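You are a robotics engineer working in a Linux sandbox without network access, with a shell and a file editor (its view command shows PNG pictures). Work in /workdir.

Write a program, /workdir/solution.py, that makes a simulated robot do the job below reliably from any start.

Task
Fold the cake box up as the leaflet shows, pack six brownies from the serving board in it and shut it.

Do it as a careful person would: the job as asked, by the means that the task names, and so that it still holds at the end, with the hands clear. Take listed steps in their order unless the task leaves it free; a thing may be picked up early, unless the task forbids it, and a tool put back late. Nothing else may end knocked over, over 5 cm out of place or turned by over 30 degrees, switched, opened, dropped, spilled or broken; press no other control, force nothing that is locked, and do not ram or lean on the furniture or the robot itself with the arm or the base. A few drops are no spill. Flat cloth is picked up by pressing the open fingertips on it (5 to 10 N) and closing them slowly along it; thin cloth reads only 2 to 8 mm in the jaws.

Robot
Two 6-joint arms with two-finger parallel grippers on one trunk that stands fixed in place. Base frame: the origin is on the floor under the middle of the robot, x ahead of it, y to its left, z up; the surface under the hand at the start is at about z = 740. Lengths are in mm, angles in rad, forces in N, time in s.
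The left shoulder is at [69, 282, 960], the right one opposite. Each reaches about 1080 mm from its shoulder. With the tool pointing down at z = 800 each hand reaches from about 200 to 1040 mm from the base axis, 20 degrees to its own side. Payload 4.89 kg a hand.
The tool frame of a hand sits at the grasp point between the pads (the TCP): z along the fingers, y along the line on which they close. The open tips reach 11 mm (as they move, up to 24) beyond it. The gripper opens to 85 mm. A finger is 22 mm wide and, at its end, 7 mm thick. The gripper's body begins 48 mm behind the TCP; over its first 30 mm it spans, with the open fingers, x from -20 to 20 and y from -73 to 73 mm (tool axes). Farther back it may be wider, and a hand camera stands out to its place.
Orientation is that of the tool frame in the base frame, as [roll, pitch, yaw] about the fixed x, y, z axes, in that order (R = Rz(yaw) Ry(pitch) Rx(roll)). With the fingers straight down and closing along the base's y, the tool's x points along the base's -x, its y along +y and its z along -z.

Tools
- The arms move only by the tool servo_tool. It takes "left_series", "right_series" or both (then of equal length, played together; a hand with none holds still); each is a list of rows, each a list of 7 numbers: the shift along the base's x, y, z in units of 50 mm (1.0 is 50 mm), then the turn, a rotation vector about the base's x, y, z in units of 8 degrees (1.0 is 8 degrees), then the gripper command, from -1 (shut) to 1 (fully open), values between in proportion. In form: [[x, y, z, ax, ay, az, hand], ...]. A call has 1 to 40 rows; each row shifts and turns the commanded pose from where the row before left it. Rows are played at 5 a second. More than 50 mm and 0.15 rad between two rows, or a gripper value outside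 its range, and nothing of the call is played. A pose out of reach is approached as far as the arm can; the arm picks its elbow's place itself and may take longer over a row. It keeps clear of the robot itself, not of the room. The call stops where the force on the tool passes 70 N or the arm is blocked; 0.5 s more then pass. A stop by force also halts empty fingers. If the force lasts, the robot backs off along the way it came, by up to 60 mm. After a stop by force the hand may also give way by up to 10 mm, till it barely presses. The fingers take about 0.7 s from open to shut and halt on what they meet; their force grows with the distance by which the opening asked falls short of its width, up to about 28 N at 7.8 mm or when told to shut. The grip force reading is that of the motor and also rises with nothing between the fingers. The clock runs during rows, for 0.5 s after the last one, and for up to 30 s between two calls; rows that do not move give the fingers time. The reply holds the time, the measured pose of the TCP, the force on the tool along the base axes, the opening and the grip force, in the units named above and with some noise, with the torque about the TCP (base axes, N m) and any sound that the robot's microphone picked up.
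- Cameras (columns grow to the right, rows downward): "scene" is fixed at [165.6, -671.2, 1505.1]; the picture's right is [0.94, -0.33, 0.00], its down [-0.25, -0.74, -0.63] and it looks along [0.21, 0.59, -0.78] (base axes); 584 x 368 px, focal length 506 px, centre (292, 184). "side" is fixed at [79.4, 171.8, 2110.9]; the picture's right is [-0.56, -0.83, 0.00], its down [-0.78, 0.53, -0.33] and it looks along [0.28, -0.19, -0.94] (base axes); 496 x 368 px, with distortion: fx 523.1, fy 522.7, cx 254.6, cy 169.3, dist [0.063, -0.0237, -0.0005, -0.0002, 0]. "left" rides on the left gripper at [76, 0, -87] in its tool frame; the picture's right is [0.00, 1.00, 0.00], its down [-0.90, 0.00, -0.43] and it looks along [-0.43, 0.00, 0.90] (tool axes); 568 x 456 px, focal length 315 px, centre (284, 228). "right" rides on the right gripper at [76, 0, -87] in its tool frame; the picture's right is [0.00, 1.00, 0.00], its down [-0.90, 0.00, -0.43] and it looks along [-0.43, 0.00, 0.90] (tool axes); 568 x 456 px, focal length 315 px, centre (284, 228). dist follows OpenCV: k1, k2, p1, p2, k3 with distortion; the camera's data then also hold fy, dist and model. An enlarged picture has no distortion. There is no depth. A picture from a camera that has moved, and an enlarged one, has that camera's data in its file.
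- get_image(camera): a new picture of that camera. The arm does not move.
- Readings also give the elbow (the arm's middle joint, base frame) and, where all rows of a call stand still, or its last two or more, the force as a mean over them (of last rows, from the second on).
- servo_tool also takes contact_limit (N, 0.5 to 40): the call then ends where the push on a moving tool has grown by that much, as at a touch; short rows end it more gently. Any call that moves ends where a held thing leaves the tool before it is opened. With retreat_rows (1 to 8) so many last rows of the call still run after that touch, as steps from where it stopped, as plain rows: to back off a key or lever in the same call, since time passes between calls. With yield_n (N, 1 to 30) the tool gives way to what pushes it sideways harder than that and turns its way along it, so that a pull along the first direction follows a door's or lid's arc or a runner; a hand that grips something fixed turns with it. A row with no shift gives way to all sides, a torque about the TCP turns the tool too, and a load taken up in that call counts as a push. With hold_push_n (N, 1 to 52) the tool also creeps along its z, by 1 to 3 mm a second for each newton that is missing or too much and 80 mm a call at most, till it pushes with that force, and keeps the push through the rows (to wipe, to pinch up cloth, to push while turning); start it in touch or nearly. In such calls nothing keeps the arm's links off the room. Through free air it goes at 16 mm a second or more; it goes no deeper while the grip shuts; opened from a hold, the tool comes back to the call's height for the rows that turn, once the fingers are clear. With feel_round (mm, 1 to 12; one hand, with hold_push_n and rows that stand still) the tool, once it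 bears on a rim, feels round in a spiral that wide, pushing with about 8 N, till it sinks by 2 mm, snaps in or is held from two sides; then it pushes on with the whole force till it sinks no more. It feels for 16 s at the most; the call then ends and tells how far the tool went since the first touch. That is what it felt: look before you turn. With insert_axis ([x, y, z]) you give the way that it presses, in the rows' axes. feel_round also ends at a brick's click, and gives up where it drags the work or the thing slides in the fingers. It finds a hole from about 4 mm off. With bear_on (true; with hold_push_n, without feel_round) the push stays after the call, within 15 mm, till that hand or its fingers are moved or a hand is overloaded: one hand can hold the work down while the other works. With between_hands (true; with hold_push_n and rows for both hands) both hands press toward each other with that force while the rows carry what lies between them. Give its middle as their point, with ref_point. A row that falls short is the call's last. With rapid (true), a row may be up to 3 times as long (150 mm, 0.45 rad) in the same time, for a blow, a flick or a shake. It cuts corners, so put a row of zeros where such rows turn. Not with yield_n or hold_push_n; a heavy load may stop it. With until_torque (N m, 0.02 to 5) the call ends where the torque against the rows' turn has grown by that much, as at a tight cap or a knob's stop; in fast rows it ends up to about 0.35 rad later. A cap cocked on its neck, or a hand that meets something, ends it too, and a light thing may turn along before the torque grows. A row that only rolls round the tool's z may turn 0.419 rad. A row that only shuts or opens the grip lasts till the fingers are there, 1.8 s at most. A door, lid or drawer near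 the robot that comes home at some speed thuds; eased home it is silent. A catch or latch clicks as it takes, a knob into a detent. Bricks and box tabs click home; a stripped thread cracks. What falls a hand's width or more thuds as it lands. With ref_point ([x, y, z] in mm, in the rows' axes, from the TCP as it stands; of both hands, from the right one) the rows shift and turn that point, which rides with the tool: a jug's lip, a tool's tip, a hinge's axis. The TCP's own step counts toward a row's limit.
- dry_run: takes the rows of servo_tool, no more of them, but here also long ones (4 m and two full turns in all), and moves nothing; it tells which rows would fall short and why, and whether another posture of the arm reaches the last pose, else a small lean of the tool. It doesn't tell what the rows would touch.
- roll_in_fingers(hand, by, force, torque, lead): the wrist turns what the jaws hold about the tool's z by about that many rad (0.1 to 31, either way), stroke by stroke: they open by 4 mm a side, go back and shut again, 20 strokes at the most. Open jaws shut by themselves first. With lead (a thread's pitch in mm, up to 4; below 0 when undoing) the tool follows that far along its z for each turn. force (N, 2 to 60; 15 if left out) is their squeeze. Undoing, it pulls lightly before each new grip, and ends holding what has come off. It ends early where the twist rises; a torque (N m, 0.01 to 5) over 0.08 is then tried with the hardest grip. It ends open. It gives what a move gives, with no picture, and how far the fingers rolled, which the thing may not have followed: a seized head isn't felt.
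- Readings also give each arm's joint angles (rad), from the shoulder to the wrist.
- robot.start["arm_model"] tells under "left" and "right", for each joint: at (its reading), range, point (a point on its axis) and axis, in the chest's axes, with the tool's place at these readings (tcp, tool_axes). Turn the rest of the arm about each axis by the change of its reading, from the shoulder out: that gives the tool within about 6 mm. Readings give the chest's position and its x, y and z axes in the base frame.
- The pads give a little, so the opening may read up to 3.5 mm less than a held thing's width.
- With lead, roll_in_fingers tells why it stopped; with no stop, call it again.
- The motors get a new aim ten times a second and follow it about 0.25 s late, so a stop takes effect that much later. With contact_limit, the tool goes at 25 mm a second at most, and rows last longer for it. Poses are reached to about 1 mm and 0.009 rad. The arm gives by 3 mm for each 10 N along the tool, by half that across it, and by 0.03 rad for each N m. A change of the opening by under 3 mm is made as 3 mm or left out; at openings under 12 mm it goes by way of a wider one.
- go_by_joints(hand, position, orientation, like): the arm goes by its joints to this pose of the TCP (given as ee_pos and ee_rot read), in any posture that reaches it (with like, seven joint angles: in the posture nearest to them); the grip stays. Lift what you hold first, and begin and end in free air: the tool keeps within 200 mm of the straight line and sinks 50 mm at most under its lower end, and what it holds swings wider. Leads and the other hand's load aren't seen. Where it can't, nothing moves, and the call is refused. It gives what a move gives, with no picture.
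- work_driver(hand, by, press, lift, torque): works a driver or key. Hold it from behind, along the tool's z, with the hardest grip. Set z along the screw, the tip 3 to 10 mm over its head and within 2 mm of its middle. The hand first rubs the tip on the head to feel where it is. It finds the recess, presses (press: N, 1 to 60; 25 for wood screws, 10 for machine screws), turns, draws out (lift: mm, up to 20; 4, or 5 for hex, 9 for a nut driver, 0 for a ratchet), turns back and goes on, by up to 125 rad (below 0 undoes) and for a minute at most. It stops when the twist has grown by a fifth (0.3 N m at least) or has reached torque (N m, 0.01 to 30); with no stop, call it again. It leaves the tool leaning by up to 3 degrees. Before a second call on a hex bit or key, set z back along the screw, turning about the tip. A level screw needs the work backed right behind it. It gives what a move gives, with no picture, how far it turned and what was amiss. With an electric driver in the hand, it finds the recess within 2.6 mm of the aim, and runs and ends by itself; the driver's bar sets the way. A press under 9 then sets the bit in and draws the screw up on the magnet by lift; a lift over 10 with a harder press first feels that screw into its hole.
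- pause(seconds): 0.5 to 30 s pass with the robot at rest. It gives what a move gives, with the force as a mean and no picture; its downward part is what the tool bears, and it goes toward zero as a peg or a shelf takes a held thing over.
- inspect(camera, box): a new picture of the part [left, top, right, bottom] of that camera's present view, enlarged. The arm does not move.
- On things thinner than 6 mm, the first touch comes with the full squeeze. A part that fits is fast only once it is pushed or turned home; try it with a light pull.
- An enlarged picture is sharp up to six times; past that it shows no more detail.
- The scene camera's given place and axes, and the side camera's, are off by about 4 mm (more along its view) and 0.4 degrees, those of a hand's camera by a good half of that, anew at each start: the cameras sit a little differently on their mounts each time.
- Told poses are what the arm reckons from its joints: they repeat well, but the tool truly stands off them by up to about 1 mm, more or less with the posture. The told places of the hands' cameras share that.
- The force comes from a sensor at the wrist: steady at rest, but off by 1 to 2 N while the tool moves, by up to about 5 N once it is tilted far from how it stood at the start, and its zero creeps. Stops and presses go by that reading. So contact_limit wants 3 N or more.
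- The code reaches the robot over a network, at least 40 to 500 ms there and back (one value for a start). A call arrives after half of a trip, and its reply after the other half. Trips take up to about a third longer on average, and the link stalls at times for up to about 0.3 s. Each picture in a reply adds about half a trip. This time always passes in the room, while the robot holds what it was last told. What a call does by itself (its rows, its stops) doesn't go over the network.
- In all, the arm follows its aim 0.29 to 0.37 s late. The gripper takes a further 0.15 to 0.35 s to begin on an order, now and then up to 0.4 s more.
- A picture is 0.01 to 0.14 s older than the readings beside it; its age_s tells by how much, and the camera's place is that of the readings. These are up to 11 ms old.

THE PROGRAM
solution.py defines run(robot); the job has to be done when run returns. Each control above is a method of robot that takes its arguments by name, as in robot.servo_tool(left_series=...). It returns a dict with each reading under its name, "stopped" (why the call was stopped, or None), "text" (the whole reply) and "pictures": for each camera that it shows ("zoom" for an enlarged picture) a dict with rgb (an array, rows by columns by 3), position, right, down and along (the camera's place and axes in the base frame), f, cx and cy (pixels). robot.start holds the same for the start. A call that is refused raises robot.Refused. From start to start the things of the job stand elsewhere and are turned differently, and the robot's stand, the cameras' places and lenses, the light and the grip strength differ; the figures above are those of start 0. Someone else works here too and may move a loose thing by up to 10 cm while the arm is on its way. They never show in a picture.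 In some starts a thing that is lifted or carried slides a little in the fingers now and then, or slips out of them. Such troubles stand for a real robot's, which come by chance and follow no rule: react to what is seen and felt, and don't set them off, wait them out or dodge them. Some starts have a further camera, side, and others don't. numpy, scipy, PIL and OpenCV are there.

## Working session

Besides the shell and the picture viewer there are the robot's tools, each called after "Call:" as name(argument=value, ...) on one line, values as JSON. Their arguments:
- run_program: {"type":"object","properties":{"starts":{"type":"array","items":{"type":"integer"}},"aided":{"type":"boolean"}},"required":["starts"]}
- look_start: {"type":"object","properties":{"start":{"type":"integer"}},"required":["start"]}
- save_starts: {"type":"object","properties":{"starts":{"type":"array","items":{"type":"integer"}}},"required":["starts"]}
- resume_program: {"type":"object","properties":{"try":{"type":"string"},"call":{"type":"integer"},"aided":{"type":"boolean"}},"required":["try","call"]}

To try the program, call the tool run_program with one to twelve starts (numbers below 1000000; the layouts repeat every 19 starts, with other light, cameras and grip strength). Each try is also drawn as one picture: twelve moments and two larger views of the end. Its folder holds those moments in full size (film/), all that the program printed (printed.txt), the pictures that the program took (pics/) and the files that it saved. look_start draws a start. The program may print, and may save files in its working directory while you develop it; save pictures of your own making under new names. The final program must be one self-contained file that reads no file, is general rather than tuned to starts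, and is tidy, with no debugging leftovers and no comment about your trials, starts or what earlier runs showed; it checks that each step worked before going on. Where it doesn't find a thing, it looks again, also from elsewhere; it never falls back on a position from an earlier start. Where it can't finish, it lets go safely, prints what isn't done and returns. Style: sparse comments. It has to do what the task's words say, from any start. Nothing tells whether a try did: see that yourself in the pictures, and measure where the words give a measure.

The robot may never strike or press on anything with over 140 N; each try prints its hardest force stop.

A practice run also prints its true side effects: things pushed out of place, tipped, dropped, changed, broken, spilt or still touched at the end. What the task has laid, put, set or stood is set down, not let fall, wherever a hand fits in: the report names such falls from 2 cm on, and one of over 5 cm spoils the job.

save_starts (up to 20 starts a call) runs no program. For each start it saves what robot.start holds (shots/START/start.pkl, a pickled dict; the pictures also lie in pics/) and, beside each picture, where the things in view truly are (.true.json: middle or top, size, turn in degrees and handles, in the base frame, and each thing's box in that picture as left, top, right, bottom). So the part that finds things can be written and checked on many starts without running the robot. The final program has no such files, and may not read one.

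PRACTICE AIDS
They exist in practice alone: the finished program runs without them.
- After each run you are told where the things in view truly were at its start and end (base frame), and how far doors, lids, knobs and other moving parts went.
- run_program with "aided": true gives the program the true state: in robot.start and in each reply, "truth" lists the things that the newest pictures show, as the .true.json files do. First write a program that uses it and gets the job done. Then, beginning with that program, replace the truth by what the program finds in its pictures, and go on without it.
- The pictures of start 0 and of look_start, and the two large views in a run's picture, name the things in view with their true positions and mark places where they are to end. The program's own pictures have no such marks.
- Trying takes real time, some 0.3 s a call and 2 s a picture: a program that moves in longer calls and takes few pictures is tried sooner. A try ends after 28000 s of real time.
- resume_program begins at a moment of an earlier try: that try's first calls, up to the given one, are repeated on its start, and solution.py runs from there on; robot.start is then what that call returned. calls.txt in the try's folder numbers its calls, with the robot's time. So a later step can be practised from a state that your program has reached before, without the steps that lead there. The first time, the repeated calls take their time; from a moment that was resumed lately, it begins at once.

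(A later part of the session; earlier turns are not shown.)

Call:
run_program(starts=[42,45,47,48,49,50,51,52,53,54], aided=true)

```text
start 42: the program ran to its end; ended at 899 s after 353 calls; force stops 0; side effects: none; picture: runs/091_start42/film.png
truly, at the start (base frame, mm): cake box middle [506.0, -77.0, 741.0], turned 174.0 degrees; brownie middle [724.0, 91.0, 759.0], turned -87.0 degrees; cake box inside top [506.0, -79.0, 743.0], turned 174.0 degrees; brownie middle [760.0, -194.0, 759.0], turned -81.0 degrees; brownie middle [735.0, 20.0, 759.0], turned -82.0 degrees; brownie middle [713.0, 163.0, 759.0], turned -80.0 degrees; brownie middle [738.0, -52.0, 759.0], turned -78.0 degrees; brownie middle [749.0, -123.0, 759.0], turned -85.0 degrees; cake box left lid wing middle [577.0, -295.0, 741.0], turned to 0.0 degrees (shut 90.0, open 0.0); cake box left back ear middle [596.0, -192.0, 741.0], turned to 0.0 degrees (shut 90.0, open 0.0); cake box inner wall middle [521.0, 74.0, 741.0], turned to 0.0 degrees (shut 90.0, open 0.0); cake box wall top middle [519.0, 51.0, 741.0], turned to 0.0 degrees (shut 90.0, open 0.0); cake box lid middle [486.0, -284.0, 741.0], turned to 0.0 degrees (shut 90.0, open 0.0); cake box front wall middle [517.0, 28.0, 741.0], turned to -0.0 degrees (shut 90.0, open 0.0); cake box lid flap middle [476.0, -380.0, 741.0], turned to 0.0 degrees (shut 90.0, open 0.0); cake box left front ear middle [617.0, 20.0, 741.0], turned to 0.0 degrees (shut 90.0, open 0.0)
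truly, at the end (base frame, mm): cake box middle [541.0, -28.0, 741.0], turned -171.0 degrees; brownie middle [491.0, -6.0, 754.0], turned -81.0 degrees; cake box inside top [541.0, -30.0, 743.0], turned -171.0 degrees; brownie middle [536.0, 1.0, 754.0], turned -81.0 degrees; brownie middle [582.0, 8.0, 754.0], turned -81.0 degrees; brownie middle [501.0, -66.0, 754.0], turned -81.0 degrees; brownie middle [545.0, -59.0, 754.0], turned -81.0 degrees; brownie middle [592.0, -51.0, 754.0], turned -80.0 degrees; wafer roll middle [694.0, 485.0, 762.0], turned 0.0 degrees; cake box right back ear middle [496.0, -120.0, 761.0], turned to 89.2 degrees (shut 90.0, open 0.0); snowman head middle [753.0, 413.0, 767.0], turned -90.0 degrees; cake box back wall middle [555.0, -115.0, 761.0], turned to 86.8 degrees (shut 90.0, open 0.0); cake box wall top middle [527.0, 54.0, 780.0], turned to 92.8 degrees (shut 90.0, open 0.0); snowman body middle [753.0, 463.0, 766.0], turned -90.0 degrees; cake box front wall middle [527.0, 58.0, 761.0], turned to 89.2 degrees (shut 90.0, open 0.0); candy stick middle [753.0, 511.0, 776.0], turned -90.0 degrees
truly, parts that move: cake box left lid wing turns from 90 (shut) to 0 (open) degrees: 0 at the start, 0 to 172 on the way, 92.3 at the end; cake box left back ear turns from 90 (shut) to 0 (open) degrees: 0 at the start, -43.3 to 152.8 on the way, 89.2 at the end; cake box inner wall turns from 90 (shut) to 0 (open) degrees: 0 at the start, 0 to 110.5 on the way, 86.2 at the end; cake box wall top turns from 90 (shut) to 0 (open) degrees: 0 at the start, -0.5 to 108.5 on the way, 92.8 at the end; cake box lid turns from 90 (shut) to 0 (open) degrees: 0 at the start, -0.6 to 93.8 on the way, 93.8 at the end; cake box front wall turns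 from 90 (shut) to 0 (open) degrees: -0 at the start, -0.1 to 91.6 on the way, 89.2 at the end; cake box lid flap turns from 90 (shut) to 0 (open) degrees: 0 at the start, 0 to 99.9 on the way, 85.4 at the end; cake box left front ear turns from 90 (shut) to 0 (open) degrees: 0 at the start, -43.4 to 154.9 on the way, 89.5 at the end
LAST 7 shutting call 353 t899 bw=87 fw=89 Rbe=89 wtop=93

start 45: the program ran to its end; ended at 819 s after 328 calls; force stops 0; side effects: none; picture: runs/091_start45/film.png
truly, at the start (base frame, mm): cake box middle [604.0, 63.0, 742.0], turned -51.0 degrees; brownie middle [644.0, -217.0, 759.0], turned -133.0 degrees; cake box inside top [606.0, 64.0, 743.0], turned -51.0 degrees; brownie middle [599.0, -274.0, 759.0], turned -129.0 degrees; brownie middle [740.0, -110.0, 759.0], turned -130.0 degrees; brownie middle [830.0, 3.0, 759.0], turned -128.0 degrees; brownie middle [785.0, -54.0, 759.0], turned -135.0 degrees; brownie middle [689.0, -161.0, 759.0], turned -126.0 degrees; leaflet middle [821.0, -295.0, 873.0], turned -137.0 degrees; cake box left lid wing middle [709.0, 267.0, 741.0], turned to 0.0 degrees (shut 90.0, open 0.0); cake box left back ear middle [622.0, 208.0, 742.0], turned to 0.0 degrees (shut 90.0, open 0.0); cake box lid middle [765.0, 194.0, 741.0], turned to 0.1 degrees (shut 90.0, open 0.0); cake box back wall middle [687.0, 130.0, 742.0], turned to -0.1 degrees (shut 90.0, open 0.0); cake box lid flap middle [839.0, 255.0, 741.0], turned to 0.0 degrees (shut 90.0, open 0.0); cake box left side middle [540.0, 141.0, 742.0], turned to -0.0 degrees (shut 90.0, open 0.0); cake box right lid wing middle [825.0, 125.0, 741.0], turned to 0.0 degrees (shut 90.0, open 0.0)
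truly, at the end (base frame, mm): cake box middle [566.0, -10.0, 741.0], turned -42.0 degrees; brownie middle [513.0, -1.0, 754.0], turned -131.0 degrees; cake box inside top [567.0, -8.0, 743.0], turned -42.0 degrees; brownie middle [546.0, -32.0, 754.0], turned -132.0 degrees; brownie middle [580.0, -62.0, 754.0], turned -132.0 degrees; brownie middle [553.0, 44.0, 754.0], turned -131.0 degrees; brownie middle [588.0, 15.0, 754.0], turned -132.0 degrees; brownie middle [621.0, -17.0, 754.0], turned -131.0 degrees; cake box right front ear middle [553.0, -110.0, 761.0], turned to 89.5 degrees (shut 90.0, open 0.0); cake box wall top middle [510.0, -72.0, 781.0], turned to 90.6 degrees (shut 90.0, open 0.0); cake box left back ear middle [578.0, 92.0, 761.0], turned to 89.2 degrees (shut 90.0, open 0.0); cake box front wall middle [508.0, -74.0, 761.0], turned to 89.2 degrees (shut 90.0, open 0.0); leaflet middle [821.0, -295.0, 873.0], turned -137.0 degrees; cake box inner wall middle [513.0, -69.0, 761.0], turned to 88.3 degrees (shut 90.0, open 0.0); cake box lid flap middle [516.0, -66.0, 763.0], turned to 85.4 degrees (shut 90.0, open 0.0)
truly, parts that move: cake box left lid wing turns from 90 (shut) to 0 (open) degrees: 0 at the start, 0 to 172 on the way, 92.1 at the end; cake box left back ear turns from 90 (shut) to 0 (open) degrees: 0 at the start, -26.6 to 156 on the way, 89.2 at the end; cake box lid turns from 90 (shut) to 0 (open) degrees: 0.1 at the start, -1 to 93.9 on the way, 93.9 at the end; cake box back wall turns from 90 (shut) to 0 (open) degrees: -0.1 at the start, -0.2 to 90.6 on the way, 86.8 at the end; cake box lid flap turns from 90 (shut) to 0 (open) degrees: 0 at the start, 0 to 103.8 on the way, 85.4 at the end; cake box left side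 turns from 90 (shut) to 0 (open) degrees: -0 at the start, -0 to 145.8 on the way, 89.1 at the end; cake box right lid wing turns from 90 (shut) to 0 (open) degrees: 0 at the start, 0 to 172 on the way, 92 at the end; cake box left front ear turns from 90 (shut) to 0 (open) degrees: -0 at the start, -26.7 to 156.1 on the way, 89.5 at the end
LAST 7 shutting call 328 t819 fw=89 inw=88 Lbe=89 lidflap=85 Rfe=90 wtop=91

start 47: the program ran to its end; ended at 1017 s after 344 calls; force stops 0; side effects: none; picture: runs/091_start47/film.png
truly, at the start (base frame, mm): cake box middle [500.0, 1.0, 741.0], turned 141.0 degrees; brownie middle [531.0, -291.0, 759.0], turned -136.0 degrees; cake box inside top [499.0, 0.0, 743.0], turned 141.0 degrees; brownie middle [692.0, -147.0, 759.0], turned -137.0 degrees; brownie middle [583.0, -240.0, 759.0], turned -140.0 degrees; brownie middle [796.0, -47.0, 759.0], turned -135.0 degrees; brownie middle [744.0, -97.0, 759.0], turned -142.0 degrees; brownie middle [634.0, -190.0, 759.0], turned -133.0 degrees; cake box front wall middle [568.0, 84.0, 741.0], turned to -0.0 degrees (shut 90.0, open 0.0); cake box wall top middle [582.0, 101.0, 741.0], turned to 0.0 degrees (shut 90.0, open 0.0); cake box inner wall middle [596.0, 119.0, 741.0], turned to 0.0 degrees (shut 90.0, open 0.0); cake box right front ear middle [490.0, 148.0, 741.0], turned to 0.0 degrees (shut 90.0, open 0.0); cake box left front ear middle [646.0, 21.0, 741.0], turned to 0.0 degrees (shut 90.0, open 0.0); cake box right side middle [422.0, 65.0, 741.0], turned to 0.0 degrees (shut 90.0, open 0.0); cake box left side middle [579.0, -63.0, 741.0], turned to 0.0 degrees (shut 90.0, open 0.0); cake box back wall middle [433.0, -81.0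, 741.0], turned to -0.0 degrees (shut 90.0, open 0.0)
truly, at the end (base frame, mm): cake box middle [663.0, 92.0, 741.0], turned 134.0 degrees; brownie middle [652.0, 145.0, 754.0], turned -136.0 degrees; cake box inside top [662.0, 91.0, 743.0], turned 134.0 degrees; brownie middle [673.0, 39.0, 754.0], turned -136.0 degrees; brownie middle [684.0, 112.0, 754.0], turned -136.0 degrees; brownie middle [716.0, 79.0, 754.0], turned -136.0 degrees; brownie middle [608.0, 104.0, 754.0], turned -136.0 degrees; brownie middle [638.0, 69.0, 754.0], turned -136.0 degrees; leaflet middle [807.0, -335.0, 873.0], turned -140.0 degrees; serving board middle [665.0, -170.0, 744.0], turned -138.0 degrees
truly, parts that move: cake box front wall turns from 90 (shut) to 0 (open) degrees: -0 at the start, -0 to 90.7 on the way, 89.2 at the end; cake box wall top turns from 90 (shut) to 0 (open) degrees: 0 at the start, 0 to 106.5 on the way, 92.6 at the end; cake box inner wall turns from 90 (shut) to 0 (open) degrees: 0 at the start, -2.6 to 109.8 on the way, 86.3 at the end; cake box right front ear turns from 90 (shut) to 0 (open) degrees: 0 at the start, -55 to 159.2 on the way, 89.5 at the end; cake box left front ear turns from 90 (shut) to 0 (open) degrees: 0 at the start, -28.6 to 155.8 on the way, 89.5 at the end; cake box right side turns from 90 (shut) to 0 (open) degrees: 0 at the start, 0 to 153.6 on the way, 89.3 at the end; cake box left side turns from 90 (shut) to 0 (open) degrees: 0 at the start, 0 to 146.7 on the way, 89.3 at the end; cake box back wall turns from 90 (shut) to 0 (open) degrees: -0 at the start, -0.1 to 90.6 on the way, 86.8 at the end
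LAST 7 shutting call 344 t1017

start 48: the program ran to its end; ended at 913 s after 340 calls; force stops 0; side effects: none; picture: runs/091_start48/film.png
truly, at the start (base frame, mm): cake box middle [617.0, 173.0, 742.0], turned -67.0 degrees; brownie middle [739.0, 25.0, 759.0], turned 43.0 degrees; cake box inside top [619.0, 174.0, 743.0], turned -67.0 degrees; brownie middle [788.0, 77.0, 759.0], turned 47.0 degrees; brownie middle [690.0, -28.0, 759.0], turned 50.0 degrees; brownie middle [635.0, -75.0, 759.0], turned 46.0 degrees; brownie middle [536.0, -180.0, 759.0], turned 48.0 degrees; brownie middle [586.0, -127.0, 759.0], turned 41.0 degrees; leaflet middle [760.0, -198.0, 873.0], turned -136.0 degrees; cake box left back ear middle [675.0, 307.0, 742.0], turned to 0.0 degrees (shut 90.0, open 0.0); cake box back wall middle [715.0, 214.0, 742.0], turned to -0.1 degrees (shut 90.0, open 0.0); cake box left side middle [578.0, 266.0, 742.0], turned to -0.0 degrees (shut 90.0, open 0.0); cake box left lid wing middle [775.0, 339.0, 741.0], turned to 0.0 degrees (shut 90.0, open 0.0); cake box lid middle [808.0, 254.0, 741.0], turned to 0.1 degrees (shut 90.0, open 0.0); serving board middle [661.0, -50.0, 744.0], turned 45.0 degrees; cake box right back ear middle [754.0, 121.0, 742.0], turned to 0.0 degrees (shut 90.0, open 0.0)
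truly, at the end (base frame, mm): cake box middle [524.0, 85.0, 741.0], turned -47.0 degrees; brownie middle [471.0, 100.0, 754.0], turned 43.0 degrees; cake box inside top [525.0, 86.0, 743.0], turned -47.0 degrees; brownie middle [502.0, 66.0, 754.0], turned 43.0 degrees; brownie middle [535.0, 31.0, 754.0], turned 43.0 degrees; brownie middle [579.0, 73.0, 754.0], turned 43.0 degrees; brownie middle [514.0, 140.0, 754.0], turned 43.0 degrees; brownie middle [546.0, 105.0, 754.0], turned 43.0 degrees; cake box left back ear middle [544.0, 185.0, 761.0], turned to 89.2 degrees (shut 90.0, open 0.0); cake box left lid wing middle [475.0, 143.0, 765.0], turned to 93.0 degrees (shut 90.0, open 0.0); cake box left side middle [468.0, 144.0, 761.0], turned to 89.1 degrees (shut 90.0, open 0.0); leaflet middle [760.0, -198.0, 873.0], turned -136.0 degrees; cake box back wall middle [588.0, 145.0, 761.0], turned to 86.8 degrees (shut 90.0, open 0.0); cake box lid middle [529.0, 89.0, 780.0], turned to 93.8 degrees (shut 90.0, open 0.0); cake box right front ear middle [502.0, -14.0, 761.0], turned to 89.5 degrees (shut 90.0, open 0.0)
truly, parts that move: cake box left back ear turns from 90 (shut) to 0 (open) degrees: 0 at the start, -51 to 158.2 on the way, 89.2 at the end; cake box back wall turns from 90 (shut) to 0 (open) degrees: -0.1 at the start, -0.4 to 90.6 on the way, 86.8 at the end; cake box left side turns from 90 (shut) to 0 (open) degrees: -0 at the start, -0 to 152.5 on the way, 89.1 at the end; cake box left lid wing turns from 90 (shut) to 0 (open) degrees: 0 at the start, 0 to 172 on the way, 93 at the end; cake box lid turns from 90 (shut) to 0 (open) degrees: 0.1 at the start, -0.6 to 93.8 on the way, 93.8 at the end; cake box right back ear turns from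 90 (shut) to 0 (open) degrees: 0 at the start, -62.2 to 155.5 on the way, 89.2 at the end; cake box right front ear turns from 90 (shut) to 0 (open) degrees: -0 at the start, -62.3 to 152.8 on the way, 89.5 at the end; cake box left front ear turns from 90 (shut) to 0 (open) degrees: -0 at the start, -51.1 to 160.4 on the way, 89.5 at the end
LAST 7 shutting call 340 t913 bw=87 Lbe=89 Llidwg=93 Ls=89 lid=94 Rfe=90

start 49: the program ran to its end; ended at 915 s after 399 calls; force stops 0; side effects: none; picture: runs/091_start49/film.png
truly, at the start (base frame, mm): cake box middle [423.0, -108.0, 741.0], turned -147.0 degrees; brownie middle [634.0, 181.0, 759.0], turned -83.0 degrees; cake box inside top [424.0, -109.0, 743.0], turned -147.0 degrees; brownie middle [664.0, -178.0, 759.0], turned -84.0 degrees; brownie middle [648.0, -35.0, 759.0], turned -81.0 degrees; brownie middle [649.0, 37.0, 759.0], turned -85.0 degrees; brownie middle [656.0, -107.0, 759.0], turned -88.0 degrees; brownie middle [642.0, 109.0, 759.0], turned -90.0 degrees; snowman head middle [653.0, 413.0, 767.0], turned -90.0 degrees; cake box lid flap middle [590.0, -361.0, 741.0], turned to 0.0 degrees (shut 90.0, open 0.0); fir tree middle [749.0, 438.0, 790.0], turned -90.0 degrees; fence panel middle [705.0, 438.0, 766.0], turned -90.0 degrees; snowman body middle [653.0, 463.0, 766.0], turned -90.0 degrees; cake box lid middle [537.0, -281.0, 741.0], turned to 0.0 degrees (shut 90.0, open 0.0); cake box left lid wing middle [615.0, -232.0, 741.0], turned to 0.0 degrees (shut 90.0, open 0.0); serving board middle [651.0, 1.0, 744.0], turned -86.0 degrees
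truly, at the end (base frame, mm): cake box middle [421.0, -96.0, 741.0], turned -164.0 degrees; brownie middle [410.0, 22.0, 751.0], turned -83.0 degrees; cake box inside top [422.0, -98.0, 743.0], turned -164.0 degrees; brownie middle [369.0, -79.0, 754.0], turned -74.0 degrees; brownie middle [413.0, -67.0, 754.0], turned -74.0 degrees; brownie middle [457.0, -52.0, 754.0], turned -74.0 degrees; brownie middle [385.0, -135.0, 754.0], turned -73.0 degrees; brownie middle [429.0, -122.0, 754.0], turned -74.0 degrees; cake box wall top middle [398.0, -16.0, 781.0], turned to 81.9 degrees (shut 90.0, open 0.0); cake box front wall middle [397.0, -13.0, 761.0], turned to 89.3 degrees (shut 90.0, open 0.0); cake box inner wall middle [399.0, -19.0, 762.0], turned to 97.0 degrees (shut 90.0, open 0.0); cake box left front ear middle [453.0, 0.0, 762.0], turned to 89.5 degrees (shut 90.0, open 0.0); cake box right front ear middle [342.0, -32.0, 762.0], turned to 89.6 degrees (shut 90.0, open 0.0); cake box left side middle [500.0, -73.0, 761.0], turned to 88.4 degrees (shut 90.0, open 0.0); cake box right side middle [342.0, -119.0, 761.0], turned to 88.3 degrees (shut 90.0, open 0.0); cake box left back ear middle [503.0, -163.0, 761.0], turned to 79.8 degrees (shut 90.0, open 0.0)
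truly, parts that move: cake box lid flap turns from 90 (shut) to 0 (open) degrees: 0 at the start, 0 to 98.3 on the way, 50.9 at the end; cake box lid turns from 90 (shut) to 0 (open) degrees: 0 at the start, -2.8 to 0.9 on the way, -2.8 at the end; cake box left lid wing turns from 90 (shut) to 0 (open) degrees: 0 at the start, 0 to 172 on the way, 93.5 at the end; cake box right lid wing turns from 90 (shut) to 0 (open) degrees: 0 at the start, 0 to 172 on the way, 93.7 at the end; cake box back wall turns from 90 (shut) to 0 (open) degrees: -0 at the start, -0.3 to 89.5 on the way, 29.5 at the end; cake box left back ear turns from 90 (shut) to 0 (open) degrees: 0 at the start, -35.3 to 153.9 on the way, 79.8 at the end; cake box right back ear turns from 90 (shut) to 0 (open) degrees: 0 at the start, -27.6 to 154.1 on the way, 80.7 at the end; cake box left front ear turns from 90 (shut) to 0 (open) degrees: 0 at the start, -35.3 to 151 on the way, 89.5 at the end
FAIL Stuck('not all brownies could be packed') call 399 fw=89 inw=97 Lbe=80 Lfe=90 Ls=88 Rfe=90 Rs=88 wtop=82 [('pack', 999)]

start 50: the program ran to its end; ended at 737 s after 296 calls; force stops 0; side effects: none; picture: runs/091_start50/film.png
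truly, at the start (base frame, mm): cake box middle [529.0, -12.0, 741.0], turned 113.0 degrees; brownie middle [822.0, 1.0, 759.0], turned -129.0 degrees; cake box inside top [528.0, -13.0, 743.0], turned 113.0 degrees; brownie middle [677.0, -160.0, 759.0], turned -127.0 degrees; brownie middle [776.0, -55.0, 759.0], turned -136.0 degrees; brownie middle [730.0, -110.0, 759.0], turned -131.0 degrees; brownie middle [585.0, -270.0, 759.0], turned -130.0 degrees; brownie middle [631.0, -215.0, 759.0], turned -134.0 degrees; cake box right front ear middle [589.0, 123.0, 741.0], turned to 0.0 degrees (shut 90.0, open 0.0); leaflet middle [798.0, -289.0, 873.0], turned -138.0 degrees; cake box inner wall middle [669.0, 47.0, 741.0], turned to 0.0 degrees (shut 90.0, open 0.0); cake box wall top middle [648.0, 38.0, 741.0], turned to 0.0 degrees (shut 90.0, open 0.0); cake box front wall middle [627.0, 29.0, 741.0], turned to -0.0 degrees (shut 90.0, open 0.0); cake box right side middle [490.0, 81.0, 741.0], turned to 0.0 degrees (shut 90.0, open 0.0); cake box left front ear middle [667.0, -63.0, 741.0], turned to 0.0 degrees (shut 90.0, open 0.0); cake box left back ear middle [471.0, -146.0, 741.0], turned to 0.0 degrees (shut 90.0, open 0.0)
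truly, at the end (base frame, mm): cake box middle [646.0, 94.0, 741.0], turned 140.0 degrees; brownie middle [630.0, 146.0, 754.0], turned -130.0 degrees; cake box inside top [645.0, 93.0, 743.0], turned 140.0 degrees; brownie middle [665.0, 116.0, 754.0], turned -130.0 degrees; brownie middle [699.0, 87.0, 754.0], turned -130.0 degrees; brownie middle [590.0, 100.0, 754.0], turned -130.0 degrees; brownie middle [585.0, -270.0, 759.0], turned -130.0 degrees; brownie middle [631.0, -215.0, 759.0], turned -134.0 degrees; cake box wall top middle [700.0, 158.0, 781.0], turned to 83.1 degrees (shut 90.0, open 0.0); cake box right side middle [584.0, 147.0, 761.0], turned to 88.6 degrees (shut 90.0, open 0.0); cake box inner wall middle [698.0, 155.0, 762.0], turned to 95.7 degrees (shut 90.0, open 0.0); cake box right front ear middle [656.0, 195.0, 762.0], turned to 89.5 degrees (shut 90.0, open 0.0); cake box right back ear middle [545.0, 67.0, 761.0], turned to 81.2 degrees (shut 90.0, open 0.0); cake box front wall middle [702.0, 161.0, 761.0], turned to 89.3 degrees (shut 90.0, open 0.0); cake box right lid wing middle [468.0, 1.0, 815.0], turned to 93.0 degrees (shut 90.0, open 0.0); cake box left side middle [709.0, 42.0, 761.0], turned to 88.4 degrees (shut 90.0, open 0.0)
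truly, parts that move: cake box right front ear turns from 90 (shut) to 0 (open) degrees: 0 at the start, -56.9 to 158.8 on the way, 89.5 at the end; cake box inner wall turns from 90 (shut) to 0 (open) degrees: 0 at the start, -2.1 to 109.7 on the way, 95.7 at the end; cake box wall top turns from 90 (shut) to 0 (open) degrees: 0 at the start, 0 to 109.1 on the way, 83.1 at the end; cake box front wall turns from 90 (shut) to 0 (open) degrees: -0 at the start, -0.1 to 91 on the way, 89.3 at the end; cake box right side turns from 90 (shut) to 0 (open) degrees: 0 at the start, 0 to 154.1 on the way, 88.6 at the end; cake box left front ear turns from 90 (shut) to 0 (open) degrees: 0 at the start, -29.7 to 153.8 on the way, 89.5 at the end; cake box left back ear turns from 90 (shut) to 0 (open) degrees: 0 at the start, -29.7 to 154.1 on the way, 81 at the end; light switch rocker turns from -7 (shut) to 7 (open) degrees: 7 at the start, 7 to 7 on the way, 7 at the end
FAIL Stuck('the box is not to be seen') call 296 fw=89 inw=96 Ls=88 Rbe=81 Rfe=90 Rlidwg=93 Rs=89 wtop=83 [('pack', 989), ('locate', 568)]

start 51: the program ran to its end; ended at 975 s after 357 calls; force stops 0; side effects: none; picture: runs/091_start51/film.png
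truly, at the start (base frame, mm): cake box middle [742.0, 198.0, 741.0], turned 135.0 degrees; brownie middle [747.0, -111.0, 759.0], turned -129.0 degrees; cake box inside top [741.0, 197.0, 743.0], turned 135.0 degrees; brownie middle [981.0, 162.0, 759.0], turned -128.0 degrees; brownie middle [838.0, 1.0, 759.0], turned -126.0 degrees; brownie middle [935.0, 107.0, 759.0], turned -135.0 degrees; brownie middle [890.0, 51.0, 759.0], turned -130.0 degrees; brownie middle [792.0, -55.0, 759.0], turned -133.0 degrees; cake box right side middle [671.0, 269.0, 741.0], turned to 0.0 degrees (shut 90.0, open 0.0); cake box right back ear middle [596.0, 194.0, 741.0], turned to 0.0 degrees (shut 90.0, open 0.0); cake box right front ear middle [747.0, 345.0, 741.0], turned to 0.0 degrees (shut 90.0, open 0.0); cake box lid flap middle [528.0, -17.0, 741.0], turned to 0.0 degrees (shut 90.0, open 0.0); cake box back wall middle [667.0, 122.0, 741.0], turned to -0.0 degrees (shut 90.0, open 0.0); cake box right lid wing middle [529.0, 114.0, 741.0], turned to 0.0 degrees (shut 90.0, open 0.0); cake box left lid wing middle [659.0, -16.0, 741.0], turned to 0.0 degrees (shut 90.0, open 0.0); cake box front wall middle [817.0, 273.0, 741.0], turned to -0.0 degrees (shut 90.0, open 0.0)
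truly, at the end (base frame, mm): cake box middle [726.0, 167.0, 741.0], turned 141.0 degrees; brownie middle [710.0, 220.0, 754.0], turned -129.0 degrees; cake box inside top [725.0, 166.0, 743.0], turned 141.0 degrees; brownie middle [745.0, 191.0, 754.0], turned -128.0 degrees; brownie middle [781.0, 161.0, 754.0], turned -129.0 degrees; brownie middle [743.0, 114.0, 754.0], turned -129.0 degrees; brownie middle [672.0, 172.0, 754.0], turned -129.0 degrees; brownie middle [706.0, 143.0, 754.0], turned -129.0 degrees
truly, parts that move: cake box right side turns from 90 (shut) to 0 (open) degrees: 0 at the start, 0 to 147.1 on the way, 89.2 at the end; cake box right back ear turns from 90 (shut) to 0 (open) degrees: 0 at the start, -30 to 154.4 on the way, 89.2 at the end; cake box right front ear turns from 90 (shut) to 0 (open) degrees: 0 at the start, -30 to 156 on the way, 89.5 at the end; cake box lid flap turns from 90 (shut) to 0 (open) degrees: 0 at the start, 0 to 105.6 on the way, 85.3 at the end; cake box back wall turns from 90 (shut) to 0 (open) degrees: -0 at the start, -0.1 to 90.6 on the way, 86.8 at the end; cake box right lid wing turns from 90 (shut) to 0 (open) degrees: 0 at the start, 0 to 172 on the way, 92.4 at the end; cake box left lid wing turns from 90 (shut) to 0 (open) degrees: 0 at the start, 0 to 172 on the way, 92.8 at the end; cake box front wall turns from 90 (shut) to 0 (open) degrees: -0 at the start, -0 to 91.4 on the way, 89.2 at the end
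LAST 7 shutting call 357 t975

start 52: the program ran to its end; ended at 986 s after 329 calls; force stops 0; side effects: none; picture: runs/091_start52/film.png
truly, at the start (base frame, mm): cake box middle [582.0, -19.0, 741.0], turned 129.0 degrees; brownie middle [696.0, -143.0, 759.0], turned -135.0 degrees; cake box inside top [581.0, -20.0, 743.0], turned 129.0 degrees; brownie middle [589.0, -240.0, 759.0], turned -138.0 degrees; brownie middle [796.0, -40.0, 759.0], turned -133.0 degrees; brownie middle [640.0, -189.0, 759.0], turned -131.0 degrees; brownie middle [746.0, -92.0, 759.0], turned -140.0 degrees; brownie middle [539.0, -292.0, 759.0], turned -134.0 degrees; cake box right front ear middle [602.0, 127.0, 741.0], turned to 0.0 degrees (shut 90.0, open 0.0); cake box front wall middle [665.0, 49.0, 741.0], turned to -0.0 degrees (shut 90.0, open 0.0); cake box wall top middle [682.0, 63.0, 741.0], turned to 0.0 degrees (shut 90.0, open 0.0); cake box right side middle [518.0, 60.0, 741.0], turned to 0.0 degrees (shut 90.0, open 0.0); cake box inner wall middle [700.0, 77.0, 741.0], turned to 0.0 degrees (shut 90.0, open 0.0); cake box left lid wing middle [478.0, -223.0, 741.0], turned to 0.0 degrees (shut 90.0, open 0.0); cake box left front ear middle [729.0, -29.0, 741.0], turned to 0.0 degrees (shut 90.0, open 0.0); cake box right back ear middle [437.0, -7.0, 741.0], turned to 0.0 degrees (shut 90.0, open 0.0)
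truly, at the end (base frame, mm): cake box middle [659.0, 96.0, 741.0], turned 135.0 degrees; brownie middle [646.0, 148.0, 754.0], turned -134.0 degrees; cake box inside top [657.0, 95.0, 743.0], turned 135.0 degrees; brownie middle [680.0, 117.0, 754.0], turned -134.0 degrees; brownie middle [711.0, 85.0, 754.0], turned -134.0 degrees; brownie middle [605.0, 106.0, 754.0], turned -134.0 degrees; brownie middle [638.0, 74.0, 754.0], turned -135.0 degrees; brownie middle [669.0, 40.0, 754.0], turned -134.0 degrees; serving board middle [669.0, -168.0, 744.0], turned -137.0 degrees
truly, parts that move: cake box right front ear turns from 90 (shut) to 0 (open) degrees: 0 at the start, -52.1 to 156.9 on the way, 89.5 at the end; cake box front wall turns from 90 (shut) to 0 (open) degrees: -0 at the start, -0 to 91.3 on the way, 89.2 at the end; cake box wall top turns from 90 (shut) to 0 (open) degrees: 0 at the start, 0 to 105.7 on the way, 92 at the end; cake box right side turns from 90 (shut) to 0 (open) degrees: 0 at the start, 0 to 152.6 on the way, 89.4 at the end; cake box inner wall turns from 90 (shut) to 0 (open) degrees: 0 at the start, -2.4 to 109.6 on the way, 86.9 at the end; cake box left lid wing turns from 90 (shut) to 0 (open) degrees: 0 at the start, 0 to 172 on the way, 93.3 at the end; cake box left front ear turns from 90 (shut) to 0 (open) degrees: 0 at the start, -24.4 to 155.2 on the way, 89.5 at the end; cake box right back ear turns from 90 (shut) to 0 (open) degrees: 0 at the start, -52 to 158.4 on the way, 89.2 at the end
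LAST 7 shutting call 329 t986

start 53: the program ran to its end; ended at 940 s after 345 calls; force stops 0; side effects: none; picture: runs/091_start53/film.png
truly, at the start (base frame, mm): cake box middle [693.0, 57.0, 742.0], turned 135.0 degrees; brownie middle [793.0, -106.0, 759.0], turned -131.0 degrees; cake box inside top [692.0, 56.0, 743.0], turned 135.0 degrees; brownie middle [695.0, -212.0, 759.0], turned -134.0 degrees; brownie middle [650.0, -267.0, 759.0], turned -130.0 degrees; brownie middle [741.0, -156.0, 759.0], turned -127.0 degrees; brownie middle [884.0, 6.0, 759.0], turned -129.0 degrees; brownie middle [839.0, -50.0, 759.0], turned -136.0 degrees; cake box right side middle [622.0, 129.0, 742.0], turned to -0.0 degrees (shut 90.0, open 0.0); cake box right back ear middle [547.0, 55.0, 742.0], turned to 0.0 degrees (shut 90.0, open 0.0); cake box left lid wing middle [608.0, -156.0, 741.0], turned to 0.0 degrees (shut 90.0, open 0.0); cake box lid flap middle [476.0, -156.0, 741.0], turned to 0.0 degrees (shut 90.0, open 0.0); cake box right front ear middle [699.0, 204.0, 742.0], turned to -0.0 degrees (shut 90.0, open 0.0); cake box lid middle [545.0, -88.0, 741.0], turned to 0.1 degrees (shut 90.0, open 0.0); cake box back wall middle [617.0, -18.0, 742.0], turned to -0.1 degrees (shut 90.0, open 0.0); cake box right lid wing middle [479.0, -25.0, 741.0], turned to 0.0 degrees (shut 90.0, open 0.0)
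truly, at the end (base frame, mm): cake box middle [681.0, 69.0, 741.0], turned 141.0 degrees; brownie middle [664.0, 120.0, 754.0], turned -130.0 degrees; cake box inside top [679.0, 68.0, 743.0], turned 141.0 degrees; brownie middle [698.0, 94.0, 754.0], turned -129.0 degrees; brownie middle [734.0, 62.0, 754.0], turned -130.0 degrees; brownie middle [625.0, 75.0, 754.0], turned -130.0 degrees; brownie middle [660.0, 45.0, 754.0], turned -129.0 degrees; brownie middle [696.0, 14.0, 754.0], turned -129.0 degrees
truly, parts that move: cake box right side turns from 90 (shut) to 0 (open) degrees: -0 at the start, -0 to 147.2 on the way, 88.3 at the end; cake box right back ear turns from 90 (shut) to 0 (open) degrees: 0 at the start, -29.9 to 151.7 on the way, 89.6 at the end; cake box left lid wing turns from 90 (shut) to 0 (open) degrees: 0 at the start, 0 to 172 on the way, 92.6 at the end; cake box lid flap turns from 90 (shut) to 0 (open) degrees: 0 at the start, 0 to 105.6 on the way, 85.1 at the end; cake box right front ear turns from 90 (shut) to 0 (open) degrees: -0 at the start, -29.9 to 156.3 on the way, 89.5 at the end; cake box lid turns from 90 (shut) to 0 (open) degrees: 0.1 at the start, -0.6 to 94.3 on the way, 94.3 at the end; cake box back wall turns from 90 (shut) to 0 (open) degrees: -0.1 at the start, -0.1 to 90.6 on the way, 86.9 at the end; cake box right lid wing turns from 90 (shut) to 0 (open) degrees: 0 at the start, 0 to 172 on the way, 92.4 at the end
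LAST 7 shutting call 345 t940

start 54: the program ran to its end; ended at 852 s after 329 calls; force stops 0; side effects: none; picture: runs/091_start54/film.png
truly, at the start (base frame, mm): cake box middle [670.0, 213.0, 742.0], turned -47.0 degrees; brownie middle [837.0, 91.0, 759.0], turned -138.0 degrees; cake box inside top [671.0, 214.0, 743.0], turned -47.0 degrees; brownie middle [639.0, -117.0, 759.0], turned -132.0 degrees; brownie middle [885.0, 145.0, 759.0], turned -131.0 degrees; brownie middle [687.0, -64.0, 759.0], turned -136.0 degrees; brownie middle [735.0, -10.0, 759.0], turned -129.0 degrees; brownie middle [789.0, 38.0, 759.0], turned -133.0 degrees; cake box left back ear middle [678.0, 359.0, 742.0], turned to 0.0 degrees (shut 90.0, open 0.0); cake box left lid wing middle [760.0, 424.0, 741.0], turned to 0.0 degrees (shut 90.0, open 0.0); leaflet middle [885.0, -139.0, 873.0], turned -143.0 degrees; cake box back wall middle [747.0, 286.0, 742.0], turned to -0.1 degrees (shut 90.0, open 0.0); cake box left side middle [601.0, 287.0, 742.0], turned to -0.0 degrees (shut 90.0, open 0.0); cake box lid middle [821.0, 356.0, 741.0], turned to 0.1 degrees (shut 90.0, open 0.0); cake box lid flap middle [891.0, 422.0, 741.0], turned to 0.0 degrees (shut 90.0, open 0.0); cake box right back ear middle [816.0, 212.0, 742.0], turned to 0.0 degrees (shut 90.0, open 0.0)
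truly, at the end (base frame, mm): cake box middle [600.0, 125.0, 741.0], turned -45.0 degrees; brownie middle [547.0, 136.0, 754.0], turned -135.0 degrees; cake box inside top [601.0, 126.0, 743.0], turned -45.0 degrees; brownie middle [578.0, 104.0, 754.0], turned -135.0 degrees; brownie middle [611.0, 72.0, 754.0], turned -135.0 degrees; brownie middle [588.0, 179.0, 754.0], turned -135.0 degrees; brownie middle [620.0, 146.0, 754.0], turned -135.0 degrees; brownie middle [653.0, 115.0, 754.0], turned -135.0 degrees; cake box left back ear middle [617.0, 226.0, 761.0], turned to 89.3 degrees (shut 90.0, open 0.0); cake box left lid wing middle [549.0, 182.0, 765.0], turned to 92.4 degrees (shut 90.0, open 0.0); cake box left side middle [542.0, 183.0, 761.0], turned to 89.1 degrees (shut 90.0, open 0.0)
truly, parts that move: cake box left back ear turns from 90 (shut) to 0 (open) degrees: 0 at the start, -34.1 to 155.8 on the way, 89.3 at the end; cake box left lid wing turns from 90 (shut) to 0 (open) degrees: 0 at the start, 0 to 172 on the way, 92.4 at the end; cake box back wall turns from 90 (shut) to 0 (open) degrees: -0.1 at the start, -0.3 to 90.6 on the way, 86.8 at the end; cake box left side turns from 90 (shut) to 0 (open) degrees: -0 at the start, -0 to 148.2 on the way, 89.1 at the end; cake box lid turns from 90 (shut) to 0 (open) degrees: 0.1 at the start, -0.6 to 93.8 on the way, 93.8 at the end; cake box lid flap turns from 90 (shut) to 0 (open) degrees: 0 at the start, 0 to 106.2 on the way, 85.5 at the end; cake box right back ear turns from 90 (shut) to 0 (open) degrees: 0 at the start, -61.2 to 156.6 on the way, 89.3 at the end; cake box left front ear turns from 90 (shut) to 0 (open) degrees: -0 at the start, -34.1 to 156.3 on the way, 89.5 at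 the end
LAST 7 shutting call 329 t852 Lbe=89 Llidwg=92 Ls=89
```

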